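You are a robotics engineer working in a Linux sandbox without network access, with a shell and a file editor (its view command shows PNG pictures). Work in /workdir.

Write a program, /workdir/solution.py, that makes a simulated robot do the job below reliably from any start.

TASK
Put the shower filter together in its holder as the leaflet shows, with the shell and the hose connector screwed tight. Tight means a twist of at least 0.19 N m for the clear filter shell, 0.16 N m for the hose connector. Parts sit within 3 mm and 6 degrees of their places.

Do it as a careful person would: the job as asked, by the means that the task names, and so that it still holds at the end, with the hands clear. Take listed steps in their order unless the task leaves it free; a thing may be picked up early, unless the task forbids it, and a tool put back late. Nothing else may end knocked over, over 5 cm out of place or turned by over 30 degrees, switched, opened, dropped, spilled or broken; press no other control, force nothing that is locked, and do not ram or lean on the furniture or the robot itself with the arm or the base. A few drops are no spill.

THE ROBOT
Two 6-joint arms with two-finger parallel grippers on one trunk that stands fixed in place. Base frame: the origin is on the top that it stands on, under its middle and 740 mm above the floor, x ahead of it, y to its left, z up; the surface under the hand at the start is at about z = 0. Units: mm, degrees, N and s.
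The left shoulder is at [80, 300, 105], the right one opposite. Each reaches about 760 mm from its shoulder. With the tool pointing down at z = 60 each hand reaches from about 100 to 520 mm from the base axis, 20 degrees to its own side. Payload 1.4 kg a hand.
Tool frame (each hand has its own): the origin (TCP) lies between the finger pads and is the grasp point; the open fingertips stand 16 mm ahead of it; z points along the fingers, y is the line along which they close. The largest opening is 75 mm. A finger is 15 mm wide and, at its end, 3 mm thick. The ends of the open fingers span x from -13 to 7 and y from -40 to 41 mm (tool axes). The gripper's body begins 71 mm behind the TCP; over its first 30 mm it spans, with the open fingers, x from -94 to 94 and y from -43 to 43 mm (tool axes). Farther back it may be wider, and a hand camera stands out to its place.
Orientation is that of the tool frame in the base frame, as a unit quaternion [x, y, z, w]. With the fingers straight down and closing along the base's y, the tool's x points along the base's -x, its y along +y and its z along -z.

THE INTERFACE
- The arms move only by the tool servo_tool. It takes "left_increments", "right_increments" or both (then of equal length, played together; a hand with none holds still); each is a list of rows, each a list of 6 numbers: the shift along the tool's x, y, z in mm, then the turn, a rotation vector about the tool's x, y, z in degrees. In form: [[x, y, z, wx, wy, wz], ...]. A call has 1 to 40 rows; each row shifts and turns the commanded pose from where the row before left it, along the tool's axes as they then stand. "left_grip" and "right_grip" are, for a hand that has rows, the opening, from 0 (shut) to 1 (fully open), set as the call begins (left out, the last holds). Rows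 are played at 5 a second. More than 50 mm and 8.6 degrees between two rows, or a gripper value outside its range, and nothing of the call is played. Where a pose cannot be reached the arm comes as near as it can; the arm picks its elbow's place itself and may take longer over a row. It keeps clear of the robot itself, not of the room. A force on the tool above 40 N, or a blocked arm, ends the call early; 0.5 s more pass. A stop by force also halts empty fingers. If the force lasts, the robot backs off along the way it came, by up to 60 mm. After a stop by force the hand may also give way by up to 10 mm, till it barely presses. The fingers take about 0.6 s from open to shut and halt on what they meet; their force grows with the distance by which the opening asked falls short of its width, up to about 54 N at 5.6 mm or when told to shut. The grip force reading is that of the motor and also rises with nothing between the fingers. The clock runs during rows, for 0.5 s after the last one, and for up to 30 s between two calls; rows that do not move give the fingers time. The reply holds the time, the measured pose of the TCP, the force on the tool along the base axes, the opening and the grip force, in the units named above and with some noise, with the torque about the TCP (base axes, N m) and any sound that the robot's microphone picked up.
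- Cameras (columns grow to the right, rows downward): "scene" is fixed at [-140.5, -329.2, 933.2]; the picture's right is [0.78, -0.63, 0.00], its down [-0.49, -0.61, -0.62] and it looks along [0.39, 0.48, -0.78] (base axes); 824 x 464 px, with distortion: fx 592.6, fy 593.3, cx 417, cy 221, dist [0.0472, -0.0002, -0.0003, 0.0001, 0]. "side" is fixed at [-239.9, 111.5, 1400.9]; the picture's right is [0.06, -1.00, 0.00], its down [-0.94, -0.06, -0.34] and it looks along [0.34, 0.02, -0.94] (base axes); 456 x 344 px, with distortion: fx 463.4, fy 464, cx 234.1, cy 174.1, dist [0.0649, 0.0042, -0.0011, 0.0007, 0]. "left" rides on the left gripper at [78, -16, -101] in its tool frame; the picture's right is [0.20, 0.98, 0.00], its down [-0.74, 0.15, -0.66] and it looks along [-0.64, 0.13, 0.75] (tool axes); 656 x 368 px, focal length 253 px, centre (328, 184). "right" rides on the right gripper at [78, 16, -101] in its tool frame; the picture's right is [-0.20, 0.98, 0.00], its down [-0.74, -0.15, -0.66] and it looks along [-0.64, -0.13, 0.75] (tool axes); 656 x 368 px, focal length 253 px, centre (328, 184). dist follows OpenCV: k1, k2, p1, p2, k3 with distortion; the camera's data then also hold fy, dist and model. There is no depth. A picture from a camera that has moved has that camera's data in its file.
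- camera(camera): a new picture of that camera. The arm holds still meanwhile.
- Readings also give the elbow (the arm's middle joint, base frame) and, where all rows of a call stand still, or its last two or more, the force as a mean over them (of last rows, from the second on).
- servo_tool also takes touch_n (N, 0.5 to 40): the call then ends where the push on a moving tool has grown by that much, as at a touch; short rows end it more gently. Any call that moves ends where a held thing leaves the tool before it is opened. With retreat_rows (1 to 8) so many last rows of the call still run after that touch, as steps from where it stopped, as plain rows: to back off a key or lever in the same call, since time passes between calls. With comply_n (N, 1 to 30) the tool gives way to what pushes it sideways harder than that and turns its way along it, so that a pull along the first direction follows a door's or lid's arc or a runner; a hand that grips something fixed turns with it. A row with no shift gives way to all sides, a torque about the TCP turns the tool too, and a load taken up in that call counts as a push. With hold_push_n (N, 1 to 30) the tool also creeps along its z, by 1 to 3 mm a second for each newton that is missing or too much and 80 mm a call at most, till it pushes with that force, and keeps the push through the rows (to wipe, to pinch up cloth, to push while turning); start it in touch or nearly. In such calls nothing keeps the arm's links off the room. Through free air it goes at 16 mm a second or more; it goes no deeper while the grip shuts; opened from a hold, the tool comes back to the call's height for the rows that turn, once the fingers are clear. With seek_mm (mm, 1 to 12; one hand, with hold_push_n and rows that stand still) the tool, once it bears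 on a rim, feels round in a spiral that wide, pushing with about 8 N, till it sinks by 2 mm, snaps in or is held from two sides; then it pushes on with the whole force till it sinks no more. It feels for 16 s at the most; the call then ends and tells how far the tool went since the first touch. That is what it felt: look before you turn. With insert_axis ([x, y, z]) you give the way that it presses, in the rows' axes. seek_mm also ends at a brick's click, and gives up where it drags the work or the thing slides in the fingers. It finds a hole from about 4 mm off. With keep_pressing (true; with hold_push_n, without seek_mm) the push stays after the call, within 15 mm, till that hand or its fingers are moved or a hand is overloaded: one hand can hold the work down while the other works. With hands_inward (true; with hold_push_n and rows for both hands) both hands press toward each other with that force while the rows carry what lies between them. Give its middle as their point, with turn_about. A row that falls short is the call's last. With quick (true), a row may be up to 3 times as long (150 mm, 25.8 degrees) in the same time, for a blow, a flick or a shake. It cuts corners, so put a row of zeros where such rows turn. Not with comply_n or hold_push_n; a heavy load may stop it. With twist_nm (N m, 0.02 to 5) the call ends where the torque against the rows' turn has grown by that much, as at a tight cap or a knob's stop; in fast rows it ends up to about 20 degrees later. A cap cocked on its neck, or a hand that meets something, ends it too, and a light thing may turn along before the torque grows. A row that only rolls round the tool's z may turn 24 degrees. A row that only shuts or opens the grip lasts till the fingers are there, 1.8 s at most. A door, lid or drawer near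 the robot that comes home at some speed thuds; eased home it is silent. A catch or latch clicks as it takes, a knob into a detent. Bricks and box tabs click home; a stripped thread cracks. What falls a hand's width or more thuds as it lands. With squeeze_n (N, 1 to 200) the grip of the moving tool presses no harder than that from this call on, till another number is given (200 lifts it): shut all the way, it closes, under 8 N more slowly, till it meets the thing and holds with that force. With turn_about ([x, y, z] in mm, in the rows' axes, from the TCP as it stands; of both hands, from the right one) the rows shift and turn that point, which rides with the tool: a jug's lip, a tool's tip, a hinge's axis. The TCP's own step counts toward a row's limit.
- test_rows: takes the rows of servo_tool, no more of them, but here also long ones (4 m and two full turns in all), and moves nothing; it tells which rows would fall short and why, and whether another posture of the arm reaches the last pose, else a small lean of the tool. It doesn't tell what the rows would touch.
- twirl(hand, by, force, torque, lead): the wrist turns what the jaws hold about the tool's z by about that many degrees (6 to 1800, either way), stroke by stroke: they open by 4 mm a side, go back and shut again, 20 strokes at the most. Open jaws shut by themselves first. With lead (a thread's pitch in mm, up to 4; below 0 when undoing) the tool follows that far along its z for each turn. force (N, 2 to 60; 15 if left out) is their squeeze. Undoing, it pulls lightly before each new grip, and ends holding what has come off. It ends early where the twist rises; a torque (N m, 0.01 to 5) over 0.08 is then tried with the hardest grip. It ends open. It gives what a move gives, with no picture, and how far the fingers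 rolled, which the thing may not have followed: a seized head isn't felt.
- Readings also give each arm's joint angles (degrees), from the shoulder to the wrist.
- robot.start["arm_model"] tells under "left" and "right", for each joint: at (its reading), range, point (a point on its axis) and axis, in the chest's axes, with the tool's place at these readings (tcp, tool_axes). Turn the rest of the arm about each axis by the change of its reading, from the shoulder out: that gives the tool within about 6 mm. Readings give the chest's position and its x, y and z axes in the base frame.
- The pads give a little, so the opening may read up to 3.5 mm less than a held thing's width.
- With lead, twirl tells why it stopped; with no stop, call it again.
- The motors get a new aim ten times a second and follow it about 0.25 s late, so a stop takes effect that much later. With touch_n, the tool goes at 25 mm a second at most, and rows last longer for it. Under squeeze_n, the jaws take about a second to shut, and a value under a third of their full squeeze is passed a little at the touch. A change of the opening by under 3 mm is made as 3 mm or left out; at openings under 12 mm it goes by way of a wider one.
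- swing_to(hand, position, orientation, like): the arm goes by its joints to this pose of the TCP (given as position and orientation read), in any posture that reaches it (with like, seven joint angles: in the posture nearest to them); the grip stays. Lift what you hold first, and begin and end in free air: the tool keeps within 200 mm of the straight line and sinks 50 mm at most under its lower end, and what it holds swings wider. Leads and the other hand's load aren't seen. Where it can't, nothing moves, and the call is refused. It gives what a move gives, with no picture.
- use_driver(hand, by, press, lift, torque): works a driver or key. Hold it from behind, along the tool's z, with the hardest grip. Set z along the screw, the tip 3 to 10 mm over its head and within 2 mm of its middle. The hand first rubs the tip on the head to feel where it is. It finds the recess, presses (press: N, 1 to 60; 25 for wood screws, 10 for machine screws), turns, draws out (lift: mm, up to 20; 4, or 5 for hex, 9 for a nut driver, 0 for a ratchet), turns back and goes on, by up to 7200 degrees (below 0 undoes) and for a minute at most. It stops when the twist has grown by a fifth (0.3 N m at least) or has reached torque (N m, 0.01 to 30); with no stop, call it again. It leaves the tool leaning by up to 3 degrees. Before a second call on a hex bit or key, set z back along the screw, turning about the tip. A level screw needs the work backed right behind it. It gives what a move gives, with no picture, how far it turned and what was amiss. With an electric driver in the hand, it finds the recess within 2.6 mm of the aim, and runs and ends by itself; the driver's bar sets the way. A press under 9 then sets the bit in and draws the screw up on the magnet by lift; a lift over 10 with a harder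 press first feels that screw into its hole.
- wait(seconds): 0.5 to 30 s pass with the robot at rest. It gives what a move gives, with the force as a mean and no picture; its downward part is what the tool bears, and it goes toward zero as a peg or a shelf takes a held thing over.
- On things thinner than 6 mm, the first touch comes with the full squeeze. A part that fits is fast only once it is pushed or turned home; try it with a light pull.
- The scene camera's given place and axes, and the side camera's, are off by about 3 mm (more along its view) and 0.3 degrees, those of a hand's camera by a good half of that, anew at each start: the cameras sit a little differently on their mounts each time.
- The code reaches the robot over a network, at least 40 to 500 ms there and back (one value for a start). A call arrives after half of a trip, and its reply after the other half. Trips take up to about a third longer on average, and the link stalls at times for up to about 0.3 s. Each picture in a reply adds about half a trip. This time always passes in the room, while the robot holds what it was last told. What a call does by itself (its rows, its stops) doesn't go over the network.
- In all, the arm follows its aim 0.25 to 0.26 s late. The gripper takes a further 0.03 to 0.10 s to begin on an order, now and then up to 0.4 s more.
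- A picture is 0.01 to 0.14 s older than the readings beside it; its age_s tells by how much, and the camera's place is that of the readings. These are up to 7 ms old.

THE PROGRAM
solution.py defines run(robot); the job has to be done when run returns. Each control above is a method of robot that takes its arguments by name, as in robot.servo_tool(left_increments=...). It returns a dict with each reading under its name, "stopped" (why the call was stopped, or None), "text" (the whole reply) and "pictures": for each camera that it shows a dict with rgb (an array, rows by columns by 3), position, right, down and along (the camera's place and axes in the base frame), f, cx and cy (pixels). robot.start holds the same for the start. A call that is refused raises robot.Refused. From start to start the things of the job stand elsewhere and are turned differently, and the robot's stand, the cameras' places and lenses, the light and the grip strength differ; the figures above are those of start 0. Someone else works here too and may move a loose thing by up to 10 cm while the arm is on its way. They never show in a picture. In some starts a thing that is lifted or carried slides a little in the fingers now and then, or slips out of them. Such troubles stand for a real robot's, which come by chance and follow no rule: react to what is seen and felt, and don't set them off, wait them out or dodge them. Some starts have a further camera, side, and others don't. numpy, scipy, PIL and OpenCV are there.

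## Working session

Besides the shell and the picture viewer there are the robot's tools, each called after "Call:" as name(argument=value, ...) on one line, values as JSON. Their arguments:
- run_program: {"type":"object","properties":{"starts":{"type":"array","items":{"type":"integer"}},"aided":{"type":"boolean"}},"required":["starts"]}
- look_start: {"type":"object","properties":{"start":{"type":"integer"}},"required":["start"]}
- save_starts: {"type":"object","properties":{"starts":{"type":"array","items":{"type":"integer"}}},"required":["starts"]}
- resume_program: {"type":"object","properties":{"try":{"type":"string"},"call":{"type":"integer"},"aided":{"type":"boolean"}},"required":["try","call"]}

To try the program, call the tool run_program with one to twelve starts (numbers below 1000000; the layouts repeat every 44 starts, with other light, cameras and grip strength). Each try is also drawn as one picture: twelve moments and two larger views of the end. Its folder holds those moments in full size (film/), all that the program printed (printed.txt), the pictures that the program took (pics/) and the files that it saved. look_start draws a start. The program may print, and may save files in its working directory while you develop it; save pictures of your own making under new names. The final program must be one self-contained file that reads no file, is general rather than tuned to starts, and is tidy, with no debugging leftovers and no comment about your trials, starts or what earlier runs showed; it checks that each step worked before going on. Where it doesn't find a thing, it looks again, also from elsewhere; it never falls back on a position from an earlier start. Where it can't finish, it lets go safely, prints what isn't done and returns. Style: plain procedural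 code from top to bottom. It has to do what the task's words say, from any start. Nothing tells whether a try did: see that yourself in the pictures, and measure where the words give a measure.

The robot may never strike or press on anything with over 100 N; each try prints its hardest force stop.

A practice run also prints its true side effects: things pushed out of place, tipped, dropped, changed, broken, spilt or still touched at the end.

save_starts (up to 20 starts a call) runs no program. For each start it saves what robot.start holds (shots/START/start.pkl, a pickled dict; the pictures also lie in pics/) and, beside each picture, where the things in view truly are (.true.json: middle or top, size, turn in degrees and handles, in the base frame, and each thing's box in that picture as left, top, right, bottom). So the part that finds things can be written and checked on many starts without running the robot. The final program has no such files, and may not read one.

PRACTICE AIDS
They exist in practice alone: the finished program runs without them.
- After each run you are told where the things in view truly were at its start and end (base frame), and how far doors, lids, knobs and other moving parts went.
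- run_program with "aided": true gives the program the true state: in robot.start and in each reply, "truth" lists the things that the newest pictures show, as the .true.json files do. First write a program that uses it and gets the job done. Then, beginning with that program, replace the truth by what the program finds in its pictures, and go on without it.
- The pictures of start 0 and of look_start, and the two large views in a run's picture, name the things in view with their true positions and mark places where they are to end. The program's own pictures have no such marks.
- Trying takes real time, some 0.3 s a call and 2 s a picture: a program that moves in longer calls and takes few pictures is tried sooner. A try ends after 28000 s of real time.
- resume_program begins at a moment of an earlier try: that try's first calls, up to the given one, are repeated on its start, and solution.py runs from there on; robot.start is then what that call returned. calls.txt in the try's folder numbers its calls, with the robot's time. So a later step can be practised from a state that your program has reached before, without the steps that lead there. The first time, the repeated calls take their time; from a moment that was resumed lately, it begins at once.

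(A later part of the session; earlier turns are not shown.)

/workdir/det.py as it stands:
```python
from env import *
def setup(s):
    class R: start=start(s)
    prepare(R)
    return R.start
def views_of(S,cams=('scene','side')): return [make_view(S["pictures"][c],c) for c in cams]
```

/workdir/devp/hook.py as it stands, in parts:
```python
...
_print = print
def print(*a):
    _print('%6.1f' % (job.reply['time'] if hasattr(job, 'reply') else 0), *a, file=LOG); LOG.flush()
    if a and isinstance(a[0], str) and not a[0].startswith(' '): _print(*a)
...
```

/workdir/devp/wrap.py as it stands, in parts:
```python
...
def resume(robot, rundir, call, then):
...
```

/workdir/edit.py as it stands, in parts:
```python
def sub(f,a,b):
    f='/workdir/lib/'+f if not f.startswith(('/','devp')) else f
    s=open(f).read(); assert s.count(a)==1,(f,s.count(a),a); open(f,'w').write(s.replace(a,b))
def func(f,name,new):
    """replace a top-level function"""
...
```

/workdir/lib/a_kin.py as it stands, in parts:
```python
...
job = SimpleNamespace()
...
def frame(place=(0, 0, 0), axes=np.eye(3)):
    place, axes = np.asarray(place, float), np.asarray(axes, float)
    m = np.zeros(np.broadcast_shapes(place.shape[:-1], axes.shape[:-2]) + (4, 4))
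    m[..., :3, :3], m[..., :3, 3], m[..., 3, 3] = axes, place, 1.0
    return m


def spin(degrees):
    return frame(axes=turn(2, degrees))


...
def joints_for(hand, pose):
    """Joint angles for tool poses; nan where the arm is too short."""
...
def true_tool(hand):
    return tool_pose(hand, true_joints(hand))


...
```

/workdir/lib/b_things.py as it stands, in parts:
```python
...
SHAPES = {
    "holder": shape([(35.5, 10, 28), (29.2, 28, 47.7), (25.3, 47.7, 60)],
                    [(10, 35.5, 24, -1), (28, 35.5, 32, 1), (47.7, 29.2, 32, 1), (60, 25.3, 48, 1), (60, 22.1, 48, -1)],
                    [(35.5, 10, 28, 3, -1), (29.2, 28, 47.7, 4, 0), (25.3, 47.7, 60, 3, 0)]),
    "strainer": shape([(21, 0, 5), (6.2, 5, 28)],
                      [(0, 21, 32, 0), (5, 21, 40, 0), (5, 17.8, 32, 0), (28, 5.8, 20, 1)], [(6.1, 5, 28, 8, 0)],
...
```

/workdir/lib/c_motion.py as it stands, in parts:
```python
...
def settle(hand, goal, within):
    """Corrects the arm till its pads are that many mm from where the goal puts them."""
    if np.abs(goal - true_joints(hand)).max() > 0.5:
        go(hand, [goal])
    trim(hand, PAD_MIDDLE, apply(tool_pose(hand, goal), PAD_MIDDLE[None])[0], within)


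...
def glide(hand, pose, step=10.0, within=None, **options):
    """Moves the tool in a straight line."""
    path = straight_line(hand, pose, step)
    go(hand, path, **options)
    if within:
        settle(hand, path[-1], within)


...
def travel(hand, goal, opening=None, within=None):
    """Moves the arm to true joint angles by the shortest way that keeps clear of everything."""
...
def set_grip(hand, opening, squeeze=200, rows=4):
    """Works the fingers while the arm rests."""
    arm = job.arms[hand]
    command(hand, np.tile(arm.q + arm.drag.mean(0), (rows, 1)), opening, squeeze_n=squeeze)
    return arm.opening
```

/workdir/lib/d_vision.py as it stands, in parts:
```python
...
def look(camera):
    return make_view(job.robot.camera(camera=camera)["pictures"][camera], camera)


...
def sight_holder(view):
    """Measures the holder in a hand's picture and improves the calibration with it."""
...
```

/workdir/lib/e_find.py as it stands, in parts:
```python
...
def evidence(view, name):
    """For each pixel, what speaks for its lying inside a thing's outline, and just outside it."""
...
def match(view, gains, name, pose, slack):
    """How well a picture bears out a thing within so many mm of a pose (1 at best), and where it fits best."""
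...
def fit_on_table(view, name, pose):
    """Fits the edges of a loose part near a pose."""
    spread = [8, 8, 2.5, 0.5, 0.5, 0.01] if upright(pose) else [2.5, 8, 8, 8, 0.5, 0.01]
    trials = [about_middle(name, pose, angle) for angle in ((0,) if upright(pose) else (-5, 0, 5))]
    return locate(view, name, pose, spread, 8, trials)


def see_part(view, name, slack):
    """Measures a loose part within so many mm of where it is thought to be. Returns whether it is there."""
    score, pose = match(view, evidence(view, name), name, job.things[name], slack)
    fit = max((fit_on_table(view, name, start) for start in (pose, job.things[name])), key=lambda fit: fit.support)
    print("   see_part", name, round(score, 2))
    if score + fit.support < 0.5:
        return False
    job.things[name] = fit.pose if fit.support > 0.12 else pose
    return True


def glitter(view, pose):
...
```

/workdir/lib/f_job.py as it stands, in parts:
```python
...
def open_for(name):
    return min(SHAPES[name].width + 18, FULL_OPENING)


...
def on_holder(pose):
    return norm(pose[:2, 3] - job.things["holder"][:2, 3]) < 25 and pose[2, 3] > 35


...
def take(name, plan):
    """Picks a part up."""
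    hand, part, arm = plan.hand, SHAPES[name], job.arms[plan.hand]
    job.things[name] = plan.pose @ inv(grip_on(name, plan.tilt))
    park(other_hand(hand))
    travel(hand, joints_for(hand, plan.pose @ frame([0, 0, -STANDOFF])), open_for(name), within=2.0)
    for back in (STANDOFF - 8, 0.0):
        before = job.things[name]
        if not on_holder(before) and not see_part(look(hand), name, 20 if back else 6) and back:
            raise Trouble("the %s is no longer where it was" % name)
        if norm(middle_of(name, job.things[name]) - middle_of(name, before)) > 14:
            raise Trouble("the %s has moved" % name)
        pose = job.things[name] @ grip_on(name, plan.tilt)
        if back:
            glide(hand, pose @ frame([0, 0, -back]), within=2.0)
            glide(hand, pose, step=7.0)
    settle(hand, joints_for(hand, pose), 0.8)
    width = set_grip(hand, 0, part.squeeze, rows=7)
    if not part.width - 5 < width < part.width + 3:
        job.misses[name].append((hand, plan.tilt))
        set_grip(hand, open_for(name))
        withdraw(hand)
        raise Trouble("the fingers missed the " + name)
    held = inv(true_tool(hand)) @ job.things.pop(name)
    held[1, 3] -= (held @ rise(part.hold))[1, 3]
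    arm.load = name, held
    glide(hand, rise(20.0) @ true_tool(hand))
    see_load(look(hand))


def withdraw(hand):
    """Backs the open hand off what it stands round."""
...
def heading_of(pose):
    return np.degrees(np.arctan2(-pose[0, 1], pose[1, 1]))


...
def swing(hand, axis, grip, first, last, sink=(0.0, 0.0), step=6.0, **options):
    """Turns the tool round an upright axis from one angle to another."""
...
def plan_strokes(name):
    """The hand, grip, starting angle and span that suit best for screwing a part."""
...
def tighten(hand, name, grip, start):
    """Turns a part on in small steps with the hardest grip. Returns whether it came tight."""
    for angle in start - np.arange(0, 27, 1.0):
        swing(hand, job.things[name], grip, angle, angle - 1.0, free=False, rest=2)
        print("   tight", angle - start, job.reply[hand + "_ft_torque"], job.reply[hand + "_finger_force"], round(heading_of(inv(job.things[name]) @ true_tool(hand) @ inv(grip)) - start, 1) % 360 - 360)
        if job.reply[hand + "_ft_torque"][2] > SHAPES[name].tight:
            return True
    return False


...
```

View /workdir/v/a.png

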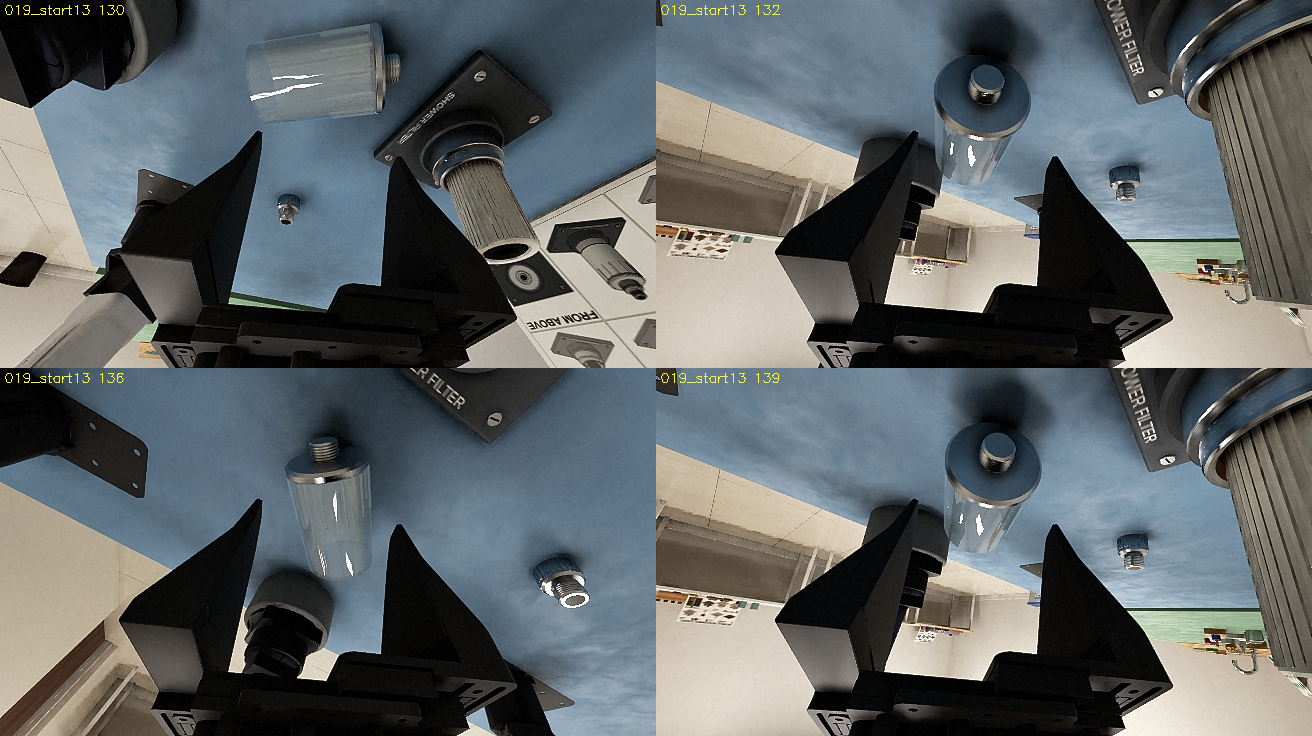

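```bash
cd /workdir && tail -12 runs/019_start7/calls.txt | cut -c1-150; cat env.py build.py edit.py; ls runs/019_start7
```

```text
393 901.0 s servo_tool
394 902.2 s servo_tool
395 903.4 s servo_tool
396 904.5 s servo_tool
397 905.7 s servo_tool
398 906.9 s servo_tool
399 908.2 s servo_tool
400 909.2 s servo_tool
401 911.2 s servo_tool
402 917.5 s servo_tool
403 917.6 s camera
404 923.9 s servo_tool
from dev import *
import glob,sys
for f in sorted(glob.glob('/workdir/lib/[a-z]_*.py')): exec(compile(open(f).read(),f,'exec'))
_h=open('/workdir/devp/hook.py').read()
exec(_h[_h.index('def overlay'):_h.index('_locate = locate')]); exec(_h[_h.index('NAMES = '):])
def rundir(r): return glob.glob(f'/workdir/runs/{r}*')[0] if not os.path.isdir(str(r)) else r
def loadrun(r):
    d=rundir(r); L=pickle.load(open(d+'/log.pkl','rb')); L['dir']=d
    fs=sorted((f[:-4] for f in glob.glob(d+'/pics/*.png') if not os.path.basename(f).startswith('000')),key=lambda f:int(os.path.basename(f).split('_')[0]))
    calls=[i+1 for i,r in enumerate(L['rec']) if r[0]=='camera']
    L['files']=dict(zip(calls[::-1],fs[::-1])); return L
def fitview(L,F):
    p=loadpic(L['files'][F['pic']])
    v=make_view(p,'x'); v.camera=F['camera']; v.pose=F['vpose']; v.free=np.unpackbits(F['free'])[:v.free.size].reshape(v.free.shape)
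    return v
job.shift=np.eye(4)
def snapview(L,k):
    """restores the job as it was at picture k and returns the view"""
    vars(job).update(pickle.loads(L['snap'][k])); cam=L['rec'][k-1][1]['camera']
    return make_view(loadpic(L['files'][k]),cam)
import sys,glob
files=sorted(glob.glob('/workdir/lib/[a-z]_*.py'))
extra=sys.argv[1:]
src=''.join(open(f).read() for f in files)+''.join('\n\n'+open(f).read() for f in extra)
open('/workdir/solution.py','w').write(src.rstrip()+'\n')
print(len(src.splitlines()),'lines')
def sub(f,a,b):
    f='/workdir/lib/'+f if not f.startswith(('/','devp')) else f
    s=open(f).read(); assert s.count(a)==1,(f,s.count(a),a); open(f,'w').write(s.replace(a,b))
def func(f,name,new):
    """replace a top-level function"""
    import re
    f='/workdir/lib/'+f
    s=open(f).read(); m=re.search(r'^def %s\(.*?(?=^\S|\Z)'%name,s[s.index('def %s('%name):],re.S|re.M)
    i=s.index('def %s('%name); rest=s[i:]; k=re.search(r'\n\n\n(?=\S)',rest)
    j=i+(k.start() if k else len(rest.rstrip('\n')))
    if new.strip(): s=s[:i]+new.strip('\n')+s[j:]
    else: s=s[:i]+s[j+3:]
    open(f,'w').write(s)
calls.txt
film
film.png
log.pkl
log.txt
pics
printed.txt
solution.py
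state
```

```bash
cd /workdir && python3 - <<'E'
import pickle
L=pickle.load(open('runs/019_start7/log.pkl','rb'))
open('runs/019_start7/state/403.pkl','wb').write(L['snap'][403])
E
cat > devp/x1.py <<'E'
def steps(hand, name, grip, a0, a1, d, tag):
    out = []
    for a in np.arange(a0, a1, d):
        swing(hand, job.things[name], grip, a, a + d, free=False, rest=2)
        out.append((round((heading_of(inv(job.things[name]) @ true_tool(hand) @ inv(grip)) - a0 + 180) % 360 - 180, 1), job.reply[hand + "_ft_torque"][2]))
    _print(tag, job.reply[hand + "_finger_force"], ' '.join('%.0f:%.2f' % o for o in out))
def exp():
    name = "connector"; part = SHAPES[name]
    hand, grip, start, span = plan_strokes(name)
    start -= 70
    pose = job.things[name] @ spin(start) @ grip
    travel(hand, joints_for(hand, pose @ frame([0, 0, -40])), open_for(name), within=2.0)
    sight_holder(look(hand))
    glide(hand, job.things[name] @ spin(start) @ grip)
    steps(hand, name, grip, start, start - 16, -2, 'free cw')
    steps(hand, name, grip, start - 16, start, 2, 'free ccw')
    settle(hand, joints_for(hand, job.things[name] @ spin(start) @ grip), 1.0)
    look(hand)
    set_grip(hand, 0, 200, rows=6)
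    look(hand)
    steps(hand, name, grip, start, start + 50, 2, 'undo')
    look(hand)
    steps(hand, name, grip, start + 50, start - 50, -2, 'do')
    look(hand)
    steps(hand, name, grip, start - 50, start, 2, 'undo')
    look(hand)
def run(robot): resume(robot, '019_start7', 403, exp)
E
python3 build.py devp/hook.py devp/wrap.py devp/x1.py
```

```text
1760 lines
```

Call:
resume_program(try="019_start7", call=403, aided=true)

```text
start 7: the program ran to its end; ended at 1071 s after 129 calls; force stops 0; side effects: sf inlet is still touched; picture: runs/020_start7/film.png
truly, at the start (base frame, mm): filter strainer middle [308.0, 63.0, 14.0], turned -76.0 degrees; carbon core middle [240.0, -56.0, 38.0], turned 114.0 degrees; pleated sleeve middle [196.0, -110.0, 38.0], turned -1.0 degrees; clear filter shell middle [293.0, 228.0, 29.0], turned -93.0 degrees; hose connector middle [134.0, -25.0, 18.0], turned -33.0 degrees; leaflet middle [494.0, 52.0, 133.0], turned -99.0 degrees
truly, at the end (base frame, mm): filter strainer middle [201.0, 90.0, 64.0], turned -90.0 degrees; carbon core middle [202.0, 90.0, 93.0], turned 109.0 degrees; pleated sleeve middle [201.0, 90.0, 93.0], turned 20.0 degrees; clear filter shell middle [202.0, 90.0, 101.0], turned 120.0 degrees; hose connector middle [202.0, 90.0, 158.0], turned 64.0 degrees; leaflet middle [494.0, 52.0, 133.0], turned -99.0 degrees
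free cw 0.0 -3:0.03 -5:0.03 -7:0.00 -9:0.03 -11:0.03 -13:0.05 -15:0.03 -17:0.02
free ccw 0.1 2:0.00 4:0.00 6:-0.05 8:-0.01 10:-0.07 12:-0.02 14:-0.02 16:-0.02
undo 49.8 -0:-0.32 2:-0.34 4:-0.30 6:-0.35 8:-0.31 10:-0.30 12:-0.27 15:-0.22 17:-0.17 19:-0.19 21:-0.13 23:-0.16 25:-0.10 27:-0.07 30:-0.06 32:-0.08 33:-0.06 36:-0.07 38:-0.09 40:-0.06 42:-0.11 43:-0.05 45:-0.08 48:-0.06 50:-0.05
do 49.9 -3:0.08 -5:0.07 -7:0.08 -9:0.06 -11:0.06 -13:0.07 -15:0.06 -17:0.06 -19:0.05 -21:0.06 -23:0.05 -25:0.08 -26:0.12 -28:0.17 -30:0.21 -32:0.19 -34:0.21 -36:0.17 -38:0.27 -40:0.25 -42:0.28 -43:0.28 -45:0.32 -47:0.36 -49:0.33 -51:0.32 -53:0.31 -54:0.41 -56:0.52 -57:0.64 -59:0.65 -60:0.70 -63:0.67 -65:0.57 -69:0.35 -71:0.29 -73:0.29 -75:0.40 -76:0.41 -78:0.46 -80:0.44 -82:0.50 -84:-0.04 -88:0.12 -90:0.17 -91:0.21 -93:0.28 -95:0.33 -96:0.51 -97:0.48
undo 50.6 3:0.04 3:-0.25 4:-0.31 6:-0.27 8:-0.30 11:-0.26 13:-0.24 15:-0.22 17:-0.20 19:-0.19 21:-0.15 23:-0.08 25:-0.08 28:-0.05 30:-0.08 32:0.03 34:-0.06 36:-0.01 38:-0.04 40:-0.01 42:-0.03 44:-0.06 46:-0.08 48:-0.04 50:-0.05
```

```bash
cd /workdir && python3 - <<'E'
from edit import *
func('e_find.py','see_part','''
def see_part(view, name, slack):
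    """Measures a loose part within so many mm of where it is thought to be. Returns how well it is borne out."""
    score, pose = match(view, evidence(view, name), name, job.things[name], slack)
    fit = max((fit_on_table(view, name, start) for start in (pose, job.things[name])), key=lambda fit: fit.support)
    print("   see_part", name, round(score, 2), round(fit.support, 2))
    merit = max(score + fit.support, 2.2 * fit.support if fit.points > 50 else -1)
    if merit > 0.5:
        job.things[name] = fit.pose if fit.support > 0.12 else pose
    return merit
''')
sub('f_job.py','''not on_holder(before) and not see_part(look(hand), name, 20 if back else 6) and back:
''','''not on_holder(before) and see_part(look(hand), name, 20 if back else 6) < (0.5 if back else 0.2):
            if not back:
                withdraw(hand)
''')
sub('f_job.py','''    for angle in start - np.arange(0, 27, 1.0):
        swing(hand, job.things[name], grip, angle, angle - 1.0, free=False, rest=2)''','''    for angle in start - np.arange(0, 40, 2.0):
        swing(hand, job.things[name], grip, angle, angle - 2.0, free=False, rest=2)''')
E
grep -n "span < 30" lib/f_job.py; cat pl.py
```

```text
380:    if span < 30:
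from det import *
import time
H={**pickle.load(open('holders_0.pkl','rb')),**pickle.load(open('holders_22.pkl','rb'))}
for s in eval(sys.argv[1]):
    S=setup(s); t0=time.time()
    job.things={NAMES.get(n,n):truepose(t) for n,t in truth(s).items()}; job.things['holder']=frame(H[s][0][:3,3])
    out=f'{s:2d} '
    out+=' '.join('%3.0f'%clearance(h,joint_line(h,[true_joints(h),LIFTED,parked(h)]),75.).min() for h in SIDE)
    for h in SIDE: job.arms[h].q=parked(h)
    if any(n not in job.things for n in PARTS): print(out,'missing'); continue
    cr=crowded_parts()
    def do(name,direct=True):
        global out
        for k in range(3):
            p=plan_grip(name,direct)
            if not np.isfinite(p.cost): out+=f' {name[:3]} NONE'; return
            out+=f' {name[:3] if not k else ">"} {p.hand[0]}{p.tilt}:{p.cost:.0f}'
            if p.direct: return
            del job.things[name]; g=grip_on(name,p.tilt)
            job.things[name]=best_parking(p.hand,name,g,free_spots(name))[0]@inv(g)
            if not direct: return
    for n in cr: do(n,False); out+='*'
    for n in PARTS:
        out+=' |'; do(n); job.things[n]=job.things['holder']@rise(SHAPES[n].seat); job.seated.append(n)
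        if n in SCREWED:
            try: h,g,a,sp=plan_strokes(n); out+=f' [{h[0]}{np.degrees(np.arcsin(g[0,2])):.0f} {sp}]'
            except Trouble: out+=' [NO]'
    print(out,f'{time.time()-t0:.0f}s',flush=True)
    if len(sys.argv)>2: print({n:(truepose(t)[:3,3].round(),truepose(t)[:2,2].round(1)) for n,t in truth(s).items()},H[s][0][:2,3])
```

```bash
cd /workdir && python3 build.py devp/hook.py devp/wrap.py
```

```text
1733 lines
```

Call:
run_program(starts=[13,1,4,5,6,9], aided=true)

```text
start 13: the program ran to its end; ended at 439 s after 165 calls; force stops 0; side effects: sf shell is still touched; picture: runs/021_start13/film.png
truly, at the start (base frame, mm): filter strainer middle [315.0, -73.0, 14.0], turned -175.0 degrees; carbon core middle [337.0, 218.0, 38.0], turned -169.0 degrees; pleated sleeve middle [306.0, 126.0, 38.0], turned 47.0 degrees; clear filter shell middle [159.0, 37.0, 29.0], turned -140.0 degrees; hose connector middle [212.0, -160.0, 18.0], turned 175.0 degrees; leaflet middle [613.0, 93.0, 133.0], turned -80.0 degrees
truly, at the end (base frame, mm): filter strainer middle [302.0, 41.0, 64.0], turned -90.0 degrees; carbon core middle [302.0, 41.0, 93.0], turned -155.0 degrees; pleated sleeve middle [302.0, 42.0, 93.0], turned 85.0 degrees; clear filter shell middle [82.0, 61.0, 43.0], turned 119.0 degrees; hose connector middle [212.0, -160.0, 18.0], turned 175.0 degrees
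Trouble: the shell is no longer where it was
Trouble: the shell is no longer where it was
Not done: the shell is not in place; the connector is not in place

start 1: the program ran to its end; ended at 1339 s after 603 calls; force stops 0; side effects: none; picture: runs/021_start1/film.png
truly, at the start (base frame, mm): filter strainer middle [224.0, -382.0, 14.0], turned 20.0 degrees; carbon core middle [209.0, 67.0, 38.0], turned -58.0 degrees; pleated sleeve middle [361.0, -359.0, 38.0], turned 137.0 degrees; clear filter shell middle [152.0, -99.0, 29.0], turned -158.0 degrees; hose connector middle [418.0, -282.0, 18.0], turned -124.0 degrees; leaflet middle [605.0, -121.0, 133.0], turned -100.0 degrees
truly, at the end (base frame, mm): carbon core middle [302.0, -161.0, 93.0], turned -105.0 degrees; pleated sleeve middle [303.0, -162.0, 93.0], turned 175.0 degrees; clear filter shell middle [307.0, 88.0, 51.0], turned 59.0 degrees; hose connector middle [418.0, -282.0, 18.0], turned -124.0 degrees
Trouble: the shell does not go onto the holder
Trouble: the shell does not go onto the holder
Not done: the shell is not in place; the connector is not in place

start 4: the program ran to its end; ended at 1245 s after 526 calls; force stops 0; side effects: none; picture: runs/021_start4/film.png
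truly, at the start (base frame, mm): filter strainer middle [35.0, -95.0, 14.0], turned 144.0 degrees; carbon core middle [339.0, 107.0, 38.0], turned -159.0 degrees; pleated sleeve middle [146.0, -131.0, 38.0], turned 24.0 degrees; clear filter shell middle [433.0, -39.0, 29.0], turned -27.0 degrees; hose connector middle [290.0, -94.0, 18.0], turned -59.0 degrees; leaflet middle [622.0, 40.0, 133.0], turned -95.0 degrees
truly, at the end (base frame, mm): carbon core middle [302.0, -9.0, 93.0], turned -177.0 degrees; pleated sleeve middle [303.0, -8.0, 93.0], turned 40.0 degrees; clear filter shell middle [302.0, -10.0, 101.0], turned 158.0 degrees; hose connector middle [302.0, -10.0, 158.0], turned -94.0 degrees
Trouble: the shell is no longer where it was
The filter is together and screwed tight.

start 5: the program ran to its end; ended at 890 s after 311 calls; force stops 0; side effects: none; picture: runs/021_start5/film.png
truly, at the start (base frame, mm): filter strainer middle [135.0, 18.0, 14.0], turned -49.0 degrees; carbon core middle [132.0, 467.0, 38.0], turned -12.0 degrees; pleated sleeve middle [409.0, -30.0, 38.0], turned 152.0 degrees; clear filter shell middle [329.0, 365.0, 29.0], turned 149.0 degrees; hose connector middle [302.0, 135.0, 18.0], turned 121.0 degrees; leaflet middle [599.0, 138.0, 133.0], turned -79.0 degrees
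truly, at the end (base frame, mm): filter strainer middle [282.0, 243.0, 76.0], turned 49.0 degrees; carbon core middle [424.0, 243.0, 18.0], turned -64.0 degrees; pleated sleeve middle [433.0, 247.0, 20.0], turned -64.0 degrees; clear filter shell middle [329.0, 365.0, 29.0], turned 149.0 degrees; hose connector middle [302.0, 135.0, 18.0], turned 121.0 degrees
Trouble: stopped in row 9 (left hand): the held thing left the tool; the commanded pose is now the measured one
Trouble: the strainer is nowhere to be seen
Trouble: the strainer is nowhere to be seen
Not done: the strainer is not in place; the core is not in place; the sleeve is not in place; the shell is not in place; the connector is not in place

start 6: the program ran to its end; ended at 1189 s after 445 calls; force stops 0; side effects: none; picture: runs/021_start6/film.png
truly, at the start (base frame, mm): filter strainer middle [274.0, 242.0, 14.0], turned -8.0 degrees; carbon core middle [489.0, 251.0, 38.0], turned -42.0 degrees; pleated sleeve middle [181.0, 46.0, 38.0], turned -80.0 degrees; clear filter shell middle [341.0, 85.0, 29.0], turned -68.0 degrees; hose connector middle [314.0, -87.0, 18.0], turned 6.0 degrees; leaflet middle [523.0, -93.0, 133.0], turned -90.0 degrees
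truly, at the end (base frame, mm): filter strainer middle [252.0, 40.0, 64.0], turned -45.0 degrees; carbon core middle [253.0, 40.0, 93.0], turned -91.0 degrees; pleated sleeve middle [253.0, 40.0, 93.0], turned -121.0 degrees; clear filter shell middle [252.0, 40.0, 101.0], turned 59.0 degrees; hose connector middle [252.0, 40.0, 158.0], turned 54.0 degrees
The filter is together and screwed tight.

start 9: the program ran to its end; ended at 265 s after 99 calls; force stops 0; side effects: none; picture: runs/021_start9/film.png
truly, at the start (base frame, mm): filter strainer middle [155.0, 211.0, 14.0], turned -99.0 degrees; carbon core middle [250.0, -80.0, 38.0], turned 106.0 degrees; pleated sleeve middle [346.0, 26.0, 38.0], turned -12.0 degrees; clear filter shell middle [367.0, 141.0, 29.0], turned 60.0 degrees; hose connector middle [410.0, -29.0, 18.0], turned 64.0 degrees; leaflet middle [560.0, 89.0, 133.0], turned -93.0 degrees
truly, at the end (base frame, mm): filter strainer middle [252.0, 41.0, 64.0], turned -108.0 degrees; carbon core middle [382.0, -26.0, 13.0], turned -173.0 degrees; pleated sleeve middle [348.0, 27.0, 38.0], turned -12.0 degrees; clear filter shell middle [367.0, 141.0, 29.0], turned 60.0 degrees; hose connector middle [410.0, -29.0, 18.0], turned 64.0 degrees
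Trouble: stopped in row 6 (left hand): the held thing left the tool; the commanded pose is now the measured one
Trouble: no hand can take the core
Trouble: no hand can take the core
Not done: the core is not in place; the sleeve is not in place; the shell is not in place; the connector is not in place
```

```bash
cd /workdir && cat > lg.sh <<'E'
#!/bin/bash
# lg.sh RUN from to [all]: log lines between robot times
awk -v a=$2 -v b=$3 '$1+0>=a && $1+0<=b' runs/$1/log.txt | ( [ -n "$4" ] && cat || grep -v "^ *[0-9.]*   fit \|  guess \|STATE" ) | cut -c1-190
E
chmod +x lg.sh; ./lg.sh 021_start9 170 270
```

```text
 170.7    see_part core 0.6 0.6
 175.2    see_part core 0.77 0.51
 187.3   >> seat ['left'] call 76
 187.3   REPLY 77 stopped in row 6 (left hand): the held thing left the tool; the commanded pose is now the measured one ["left joints allow a turn about the tool's z of: [110.0, -130.0]", '
 189.9 Trouble: stopped in row 6 (left hand): the held thing left the tool; the commanded pose is now the measured one
 189.9   >> recover [] call 77
 191.7   >> review_stack [] call 79
 191.7    review core 0.02 0.01 0.7619502123264468
 191.7    review strainer 0.45 1.0 -2.240278004117826
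 191.7   >> find ['core'] call 79
 197.6   detect core pic 82 ['scene', 'side'] 0.53 (array([387., -17.,  13.]), array([-0.2,  1. ,  0. ])) [([382.0, -26.0, 13.0], 90)]
 197.6   >> inspect ['core', 'right'] call 82
 204.9    see_part sleeve -0.0 0.0
 204.9    see_part connector 0.58 0.51
 204.9   detect core pic 84 ['right'] 0.00 None [([382.0, -26.0, 13.0], 90)]
 204.9 Trouble: no hand can take the core
 204.9   >> recover [] call 84
 218.1   >> review_stack [] call 87
 218.1    review strainer 0.52 0.98 -2.7355222957396563
 218.1   >> inspect ['core', 'right'] call 87
 231.2    see_part sleeve 0.15 0.54
 231.2    see_part connector 0.75 0.49
 231.2   detect core pic 90 ['right'] 0.00 None [([382.0, -26.0, 13.0], 90)]
 231.2   >> find ['core'] call 90
 238.1   detect core pic 93 ['scene', 'side'] 0.55 (array([387., -16.,  13.]), array([-0.2,  1. ,  0. ])) [([382.0, -26.0, 13.0], 90)]
 238.1   >> inspect ['core', 'right'] call 93
 245.2    see_part sleeve -0.0 0.0
 245.2    see_part connector 0.61 0.52
 245.2   detect core pic 95 ['right'] 0.00 None [([382.0, -26.0, 13.0], 90)]
 245.2 Trouble: no hand can take the core
 245.2   >> recover [] call 95
 258.4   >> review_stack [] call 98
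 258.4    review strainer 0.48 0.97 -2.2376439834687147
 264.7 Not done: the core is not in place; the sleeve is not in place; the shell is not in place; the connector is not in place
 264.7   errors {'left': array([ 0.8,  0.6, -0.2,  1.2,  1.5, -0.5]), 'right': array([ 1.5,  0. , -0.1, -1.7, -1.2,  1.3])} [255.08  42.74   0.  ] [3.15 3.07 0.  ]
```

View /workdir/runs/021_start9/film.png

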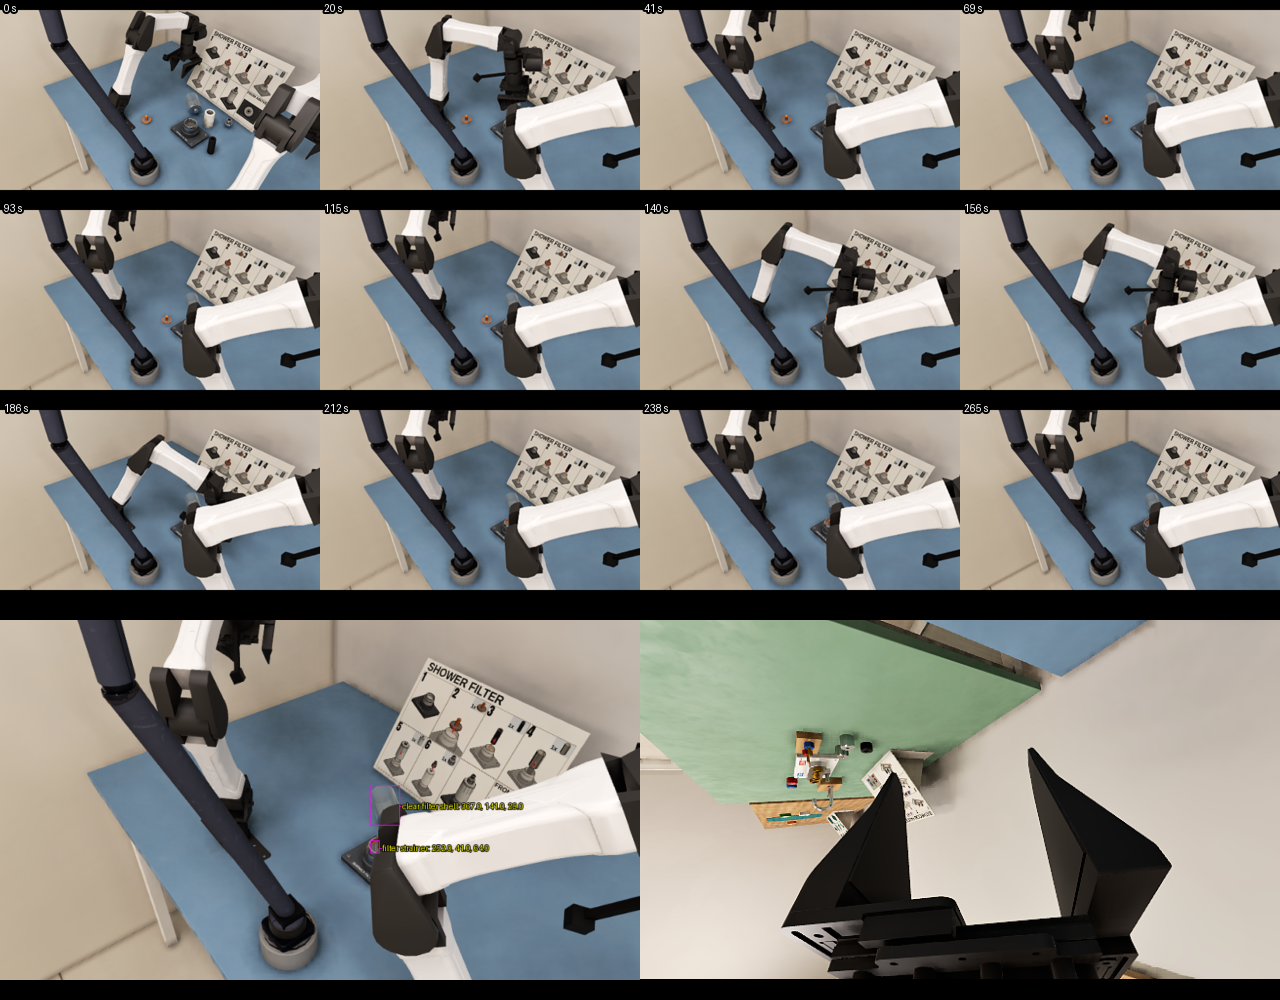

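```bash
cd /workdir && ./lg.sh 021_start5 100 480 | grep -v "see_part" | head -90
```

```text
 111.6   detect sleeve pic 34 ['right'] 0.58 (array([413., -37.,  38.]), array([0., 0., 1.])) [([409.0, -30.0, 38.0], 0)]
 111.6   >> inspect ['strainer', 'left'] call 34
 127.9   detect strainer pic 37 ['left'] 0.67 (array([139.,  15.,  14.]), array([0., 0., 1.])) [([135.0, 18.0, 14.0], 0)]
 127.9  plan strainer left 0 True 34 upright
 127.9   >> take ['strainer'] call 37
 142.8   >> seat ['left'] call 46
 142.8   REPLY 47 stopped in row 9 (left hand): the held thing left the tool; the commanded pose is now the measured one ["left joints allow a turn about the tool's z of: [120.0, -130.0]", '
 145.8 Trouble: stopped in row 9 (left hand): the held thing left the tool; the commanded pose is now the measured one
 145.8   >> recover [] call 47
 149.6   >> review_stack [] call 49
 149.6    review strainer 0.04 0.3 -0.3389681331349763
 149.6   >> find ['strainer'] call 49
 154.2   detect strainer pic 52 ['scene', 'side'] 1.23 (array([144.,   5.,  14.]), array([0., 0., 1.])) [([138.0, 6.0, 14.0], 0)]
 154.2   >> inspect ['strainer', 'left'] call 52
 161.9   detect strainer pic 54 ['left'] 0.67 (array([143.,   2.,  14.]), array([0., 0., 1.])) [([138.0, 6.0, 14.0], 0)]
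 161.9  plan strainer left 0 True 33 upright
 161.9   >> take ['strainer'] call 54
 191.1   >> seat ['left'] call 70
 201.6    off [-0.43  0.92 14.86] tilt [-0.3 -0.5]
 210.7    trimmed [-0.13 -0.07 -1.31]
 210.7    off [-0.47  0.24 -1.31] tilt [ 0.7 -0.6]
 213.9    dip [309.1 239.   54.1] 52.0 [-0.63, -0.04, 0.02]
 215.8    low [-1.2  0.4  4.7] 45.0 [1.96, -0.92, 2.97]
 215.8   >> let_go ['left'] call 80
 221.8   >> review_stack [] call 84
 221.8    review strainer 0.47 1.0 -3.500320434764909
 221.8   >> inspect ['core', 'left'] call 84
 227.0   detect core pic 86 ['left'] 0.76 (array([144., 470.,  37.]), array([0., 0., 1.])) [([132.0, 467.0, 38.0], 0)]
 227.0  plan core left 15 True 2 upright
 227.0   >> take ['core'] call 86
 249.2   >> seat ['left'] call 98
 258.3    off [ 2.09  1.43 11.41] tilt [-0.1 -0.4]
 265.1    trimmed [-0.02  0.2   0.81]
 265.1    off [-0.07  0.22  0.83] tilt [ 0.7 -0.2]
 268.3    dip [309.9 239.   71. ] 70.0 [-1.07, 0.2, -0.91]
 270.3    low [ 0.4 -1.2  0.7] 60.5 [1.84, -0.25, 0.94]
 272.2    low [-1.3  0.6  2.8] 50.0 [0.91, -0.61, 2.99]
 272.2   >> let_go ['left'] call 107
 281.9   >> review_stack [] call 111
 281.9    review core 0.59 0.86 -2.27793567161806
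 281.9   >> inspect ['sleeve', 'left'] call 111
 294.3   detect sleeve pic 114 ['left'] 0.71 (array([419., -32.,  38.]), array([0., 0., 1.])) [([409.0, -30.0, 38.0], 0)]
 294.3  plan sleeve left 20 True 6 upright
 294.3   >> take ['sleeve'] call 114
 343.1   >> seat ['left'] call 138
 350.7    off [-1.58 -2.71 10.11] tilt [ 3.4 -1.5]
 364.1    trimmed [ 0.19  0.15 -0.3 ]
 364.1    off [-0.92  1.5  -0.69] tilt [ 1.3 -0.9]
 366.9    trimmed [-0.03  0.1  -1.14]
 366.9    off [-0.03  1.18 -1.23] tilt [ 1.1 -1. ]
 369.8    trimmed [-0.42 -0.3  -1.37]
 369.8    off [-0.26  0.58 -1.24] tilt [ 0.9 -0.5]
 372.9    dip [311.2 239.8 119.1] 122.0 [-0.67, -0.13, 0.0]
 375.3    low [-1.3  1.3 -3.3] 101.4 [1.34, -0.89, 1.14]
 377.5    low [-1.3  0.5 -2.7] 83.7 [1.19, 0.34, 0.9]
 379.6    low [-0.4  0.9  2.9] 66.0 [0.2, 0.49, 4.46]
 379.6    off [-1.89  1.08  5.4 ] tilt [-0.4 -0.2]
 398.0    trimmed [ 8.44 -2.14  7.5 ]
 398.0    off [ 7.49 -1.91  8.32] tilt [ 5.  -0.9]
 413.1    trimmed [ 9.07 -1.67  8.06]
 413.1    off [ 9.01 -1.88  8.31] tilt [ 5.8 -1.3]
 429.9    trimmed [ 8.78 -2.2   8.23]
 429.9    off [ 8.86 -2.25  8.27] tilt [ 6.7 -1.5]
 446.7    trimmed [ 9.34 -1.65  8.36]
 446.7    off [ 9.02 -1.72  8.17] tilt [ 7.3 -1.7]
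 465.0    trimmed [ 8.49 -2.21  8.02]
 467.6    dip [343.9 232.1  62.9] 52.0 [1.63, -0.2, 9.8]
 470.4    low [19.2 -4.5  7.9] 56.5 [2.47, 0.21, 7.51]
 473.5    low [32.8 -6.  15.2] 50.0 [4.46, -1.29, 6.74]
 473.5   >> let_go ['left'] call 208
```

```bash
cd /workdir && ./lg.sh 021_start13 325 480 all | grep -v STATE | head -70
```

```text
 340.5   fit 121 pic 125 left see_load sleeve sup 0.35 80 [ 5.  -0.7  0.7 -0.  -4.7 -0. ] at [291.6 122.1  17.9]
 340.5   >> seat ['left'] call 125
 349.1   fit 122 pic 127 left sight_holder holder sup 0.44 190 [ 0.5  0.3  0.7  0.1 -0.   0.1] at [291.1  39.9   0.7]
 349.1   fit 123 pic 127 left see_load sleeve sup 0.30 80 [-0.3  0.3 -0.3  0.   0.6  0. ] at [289.5  39.5 148.3]
 349.1   fit 124 pic 127 left see_seated core sup 0.48 46 [ 0.7  1.7 -0.1 -0.1  0.   0. ] at [290.8  41.4  54.9]
 349.1    off [-1.14 -3.18 14.51] tilt [ 0.5 -0.4]
 364.1    trimmed [0.49 0.09 0.47]
 364.1   fit 125 pic 134 left sight_holder holder sup 0.44 196 [ 0.6  0.6 -0.7  0.2  0.3  0. ] at [290.6  40.3  -0.7]
 364.1   fit 126 pic 134 left see_load sleeve sup 0.31 81 [-0.4  0.4 -0.2 -0.3  1.5 -0. ] at [291.1  43.5 134.6]
 364.1   fit 127 pic 134 left see_seated core sup 0.59 24 [ 1.1  1.6  0.  -0.1  0.  -0. ] at [290.8  41.6  55. ]
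 364.1    off [-0.31  0.84  0.89] tilt [ 1.2 -1.7]
 371.4    trimmed [-0.01 -0.43 -1.27]
 371.4   fit 128 pic 138 left sight_holder holder sup 0.44 191 [ 0.2  0.5 -1.1  0.2  0.2  0. ] at [290.   40.5  -1.1]
 371.4   fit 129 pic 138 left see_load sleeve sup 0.31 81 [ 0.2 -0.1 -0.1 -0.1  0.  -0. ] at [290.9  41.6 132.7]
 371.4   fit 130 pic 138 left see_seated core sup 0.67 24 [ 1.   1.4  0.  -0.1  0.   0. ] at [290.6  41.5  55. ]
 371.4    off [-0.14 -0.46 -0.98] tilt [ 0.7 -0.6]
 375.2    dip [290.8  40.9 122.3] 122.0 [-0.71, 0.8, -0.64]
 377.8    low [-0.8  0.3 -1.4] 103.5 [1.71, -2.01, 1.11]
 380.3    low [-1.1  0.7 -1.9] 84.8 [1.73, -1.69, 1.06]
 382.9    low [-0.8  0.2 -1.5] 66.0 [1.03, -0.65, 0.76]
 382.9   fit 131 pic 143 left sight_holder holder sup 0.41 199 [-0.9 -0.5 -0.4  0.1  0.2 -0. ] at [288.6  39.6  -0.4]
 382.9   fit 132 pic 143 left see_load sleeve sup 0.34 82 [ 0.1 -0.1 -0.  -0.  -0.1  0. ] at [289.9  40.9  64.3]
 382.9    off [-0.83  0.73  0.72] tilt [0.2 0.1]
 386.6    dip [289.2  39.7  54.9] 52.0 [-1.05, 1.15, 0.77]
 388.6    low [-0.6 -0.9  4.3] 50.0 [1.58, -0.92, 2.62]
 388.6   >> let_go ['left'] call 145
 395.6   >> review_stack [] call 149
 395.6   fit 133 pic 149 left sight_holder holder sup 0.45 200 [0.4 1.1 0.6 0.1 0.1 0.1] at [290.2  41.1   0.6]
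 395.6   fit 134 pic 149 left see_seated sleeve sup 0.49 90 [ 0.5  1.8 -3.1 -0.1  0.1  0. ] at [290.6  41.7  51.9]
 395.6    review sleeve 0.49 0.8 -3.1312366823052784
 395.6   >> inspect ['shell', 'left'] call 149
 400.6   fit 135 pic 151 left fit_on_table connector sup 0.50 139 [ 0.7 -0.   0.4  0.   0.  -0. ] at [ 199.  -162.8    2.4]
 400.6   fit 136 pic 151 left fit_on_table connector sup 0.50 139 [-0.8  1.6  0.1  0.   0.  -0. ] at [ 199.2 -163.2    2.1]
 400.6    see_part connector 0.81 0.5
 400.6   detect shell pic 151 ['left'] 0.79 (array([76., 54., 30.]), array([0.1, 1. , 0. ])) [([82.0, 61.0, 43.0], 121)]
 400.6   fit 137 pic 151 left fit_on_table shell sup 0.15 170 [ 0.6 -1.7  2.1 -4.9 -0.  -0. ] at [60.9  5.7 26.6]
 400.6    guess [1.14 0.97 0.15] [75. 54. 26.] [ 0.3  1.  -0. ]
 400.6   fit 138 pic 151 left fit_on_table shell sup 0.07 167 [2.9 5.  0.2 0.1 0.  0. ] at [76.  71.9  0.2]
 400.6    guess [0.43 0.42 0.07] [76. 72. 51.] [ 0. -0.  1.]
 400.6   fit 139 pic 151 left fit_on_table shell sup 0.12 169 [-0.9  3.5  1.1  5.  -0.   0. ] at [72.8  4.8 30.5]
 400.6    guess [1.21 0.95 0.12] [77. 55. 30.] [0.1 1.  0. ]
 400.6   fit 140 pic 151 left fit_on_table shell sup 0.16 124 [-0.6  5.3 -0.2  6.9  0.1 -0. ] at [82.3 94.5 30.2]
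 400.6    guess [1.01 1.01 0.16] [76. 44. 30.] [-0.1 -1.  -0. ]
 400.6  plan shell left -60 False 100 lying
 400.6   >> take ['shell'] call 151
 408.2   fit 141 pic 154 left fit_on_table shell sup 0.12 169 [-1.7  3.   2.1 -3.7 -0.   0. ] at [ 55.4 -40.9  28.3]
 408.2   fit 142 pic 154 left fit_on_table shell sup 0.12 169 [-1.7 -7.5  0.4 -5.6 -0.   0. ] at [65.2  5.8 30.1]
 408.2    see_part shell 0.19 0.12
 408.2 Trouble: the shell is no longer where it was
 408.2   >> recover [] call 154
 413.2   >> review_stack [] call 156
 413.2   fit 143 pic 156 left sight_holder holder sup 0.41 197 [ 0.4  0.8  2.   0.   0.2 -0.1] at [290.5  40.7   2. ]
 413.2   fit 144 pic 156 left see_seated sleeve sup 0.56 90 [ 0.5  1.5 -2.7 -0.   0.  -0. ] at [291.   41.1  52.3]
 413.2    review sleeve 0.56 0.79 -2.7134847373959587
 413.2   >> inspect ['shell', 'left'] call 156
 418.4   fit 145 pic 158 left fit_on_table connector sup 0.48 140 [ 0.6 -1.   0.2 -0.   0.1 -0. ] at [ 195.6 -164.5    2.3]
 418.4   fit 146 pic 158 left fit_on_table connector sup 0.48 140 [-3.4 -1.7  0.1 -0.   0.1 -0. ] at [ 195.7 -164.6    2.2]
 418.4    see_part connector 0.81 0.48
 418.4   detect shell pic 158 ['left'] 0.48 (array([65., 52., 30.]), array([0.4, 0.9, 0. ])) [([82.0, 61.0, 43.0], 121)]
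 418.4   fit 147 pic 158 left fit_on_table shell sup 0.09 124 [-0.9 -7.6  3.1 -1.1  0.   0. ] at [57.5 13.  30.9]
 418.4    guess [0.75 0.41 0.09] [63. 63. 31.] [ 0.1  1.  -0. ]
 418.4   fit 148 pic 158 left fit_on_table shell sup 0.05 168 [ 5.5 -0.6  0.6  0.1 -0.   0. ] at [77.2 69.3  0.6]
 418.4    guess [0.39 0.36 0.05] [77. 69. 51.] [-0. -0.  1.]
 418.4   fit 149 pic 158 left fit_on_table shell sup 0.16 159 [ 0.6  2.8  3.9 -0.1  0.   0. ] at [39.1 13.5 29. ]
 418.4    guess [1.04 0.66 0.16] [64. 57. 29.] [ 0.5  0.9 -0. ]
 418.4   fit 150 pic 158 left fit_on_table shell sup 0.19 114 [-0.8 -3.3 -0.5 -1.  -0.   0. ] at [82.2 88.5 30.4]
 418.4    guess [0.77 0.72 0.19] [58. 44. 30.] [-0.5 -0.9  0. ]
 418.4  plan shell left -60 False 49 lying
 418.4   >> take ['shell'] call 158
 427.4   fit 151 pic 162 left fit_on_table shell sup 0.18 166 [-1.4  8.7  3.1  2.5 -0.1 -0. ] at [ 26.  -36.6  27.5]
```

```bash
cd /workdir && cat > tt.py <<'E'
import pickle,sys
L=pickle.load(open('runs/%s/log.pkl'%sys.argv[1],'rb'))
last={}
for i,(k,kw,out) in enumerate(L['rec']):
    for t in out.get('truth',[]):
        if sys.argv[2] in t['name']:
            v=(tuple(t['centre']),t['tilt'])
            if v!=last.get(t['name']): print(i+1,out['time'],t['name'],v,t['yaw']); last[t['name']]=v
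E
python3 tt.py 021_start13 shell; ./lg.sh 021_start13 55 330 | grep -v see_part | grep ">>\|plan\|REPLY"; python3 tt.py 021_start5 sleeve; python3 tt.py 021_start5 core;python3 tt.py 021_start5 strainer
```

```text
1 4.5 clear filter shell ((159.0, 37.0, 29.0), 90) -140.0
28 102.7 clear filter shell ((98.0, 46.0, 38.0), 105) 161.0
  71.0   >> inspect ['core', 'left'] call 21
  84.2   >> inspect ['sleeve', 'left'] call 24
  88.6   >> inspect ['shell', 'right'] call 26
 102.7   >> inspect ['strainer', 'right'] call 29
 108.7   >> inspect ['connector', 'right'] call 31
 113.5   >> find ['shell'] call 33
 120.5   >> inspect ['shell', 'left'] call 36
 129.6   >> inspect ['strainer', 'right'] call 38
 146.3  plan strainer right 0 True 36 upright
 146.3   >> take ['strainer'] call 41
 183.2   >> seat ['right'] call 59
 207.1   >> let_go ['right'] call 68
 213.9   >> review_stack [] call 72
 213.9   >> inspect ['core', 'right'] call 72
 218.9  plan core right 40 True 14 upright
 218.9   >> take ['core'] call 74
 251.5   >> seat ['right'] call 89
 276.5   >> let_go ['right'] call 99
 286.4   >> review_stack [] call 103
 286.4   >> inspect ['sleeve', 'left'] call 103
 299.5  plan sleeve left 20 True 6 upright
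 299.5   >> take ['sleeve'] call 106
1 4.4 pleated sleeve ((409.0, -30.0, 38.0), 0) 152.0
137 343.1 pleated sleeve ((408.0, -29.0, 53.0), 1) 152.0
1 4.4 carbon core ((132.0, 467.0, 38.0), 0) -12.0
97 249.2 carbon core ((133.0, 468.0, 57.0), 0) -13.0
99 258.3 carbon core ((302.0, 241.0, 133.0), 2) -107.0
101 260.8 carbon core ((301.0, 240.0, 123.0), 2) -107.0
103 265.1 carbon core ((300.0, 240.0, 123.0), 2) -107.0
105 268.3 carbon core ((303.0, 239.0, 110.0), 4) -107.0
106 270.3 carbon core ((302.0, 240.0, 101.0), 1) -107.0
107 272.2 carbon core ((301.0, 240.0, 93.0), 1) -107.0
108 274.0 carbon core ((300.0, 240.0, 93.0), 0) -107.0
139 350.7 carbon core ((301.0, 241.0, 93.0), 2) -107.0
1 4.4 filter strainer ((135.0, 18.0, 14.0), 0) -49.0
44 140.8 filter strainer ((134.0, 17.0, 14.0), 0) -49.0
45 142.8 filter strainer ((133.0, 18.0, 30.0), 1) -49.0
47 145.8 filter strainer ((138.0, 6.0, 14.0), 0) -47.0
69 191.1 filter strainer ((138.0, 6.0, 31.0), 1) -47.0
71 200.5 filter strainer ((301.0, 241.0, 94.0), 1) 22.0
72 201.6 filter strainer ((302.0, 241.0, 94.0), 1) 22.0
74 204.2 filter strainer ((302.0, 240.0, 82.0), 0) 22.0
75 206.3 filter strainer ((303.0, 240.0, 77.0), 0) 22.0
77 210.7 filter strainer ((303.0, 240.0, 77.0), 1) 22.0Traceback (most recent call last):
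  File "/workdir/tt.py", line 8, in <module>
    if v!=last.get(t['name']): print(i+1,out['time'],t['name'],v,t['yaw']); last[t['name']]=v
                                         ~~~^^^^^^^^
KeyError: 'time'
Traceback (most recent call last):
  File "/workdir/tt.py", line 8, in <module>
    if v!=last.get(t['name']): print(i+1,out['time'],t['name'],v,t['yaw']); last[t['name']]=v
                                         ~~~^^^^^^^^
KeyError: 'time'
Traceback (most recent call last):
  File "/workdir/tt.py", line 8, in <module>
    if v!=last.get(t['name']): print(i+1,out['time'],t['name'],v,t['yaw']); last[t['name']]=v
                                         ~~~^^^^^^^^
KeyError: 'time'
Traceback (most recent call last):
  File "/workdir/tt.py", line 8, in <module>
    if v!=last.get(t['name']): print(i+1,out['time'],t['name'],v,t['yaw']); last[t['name']]=v
                                         ~~~^^^^^^^^
KeyError: 'time'
```

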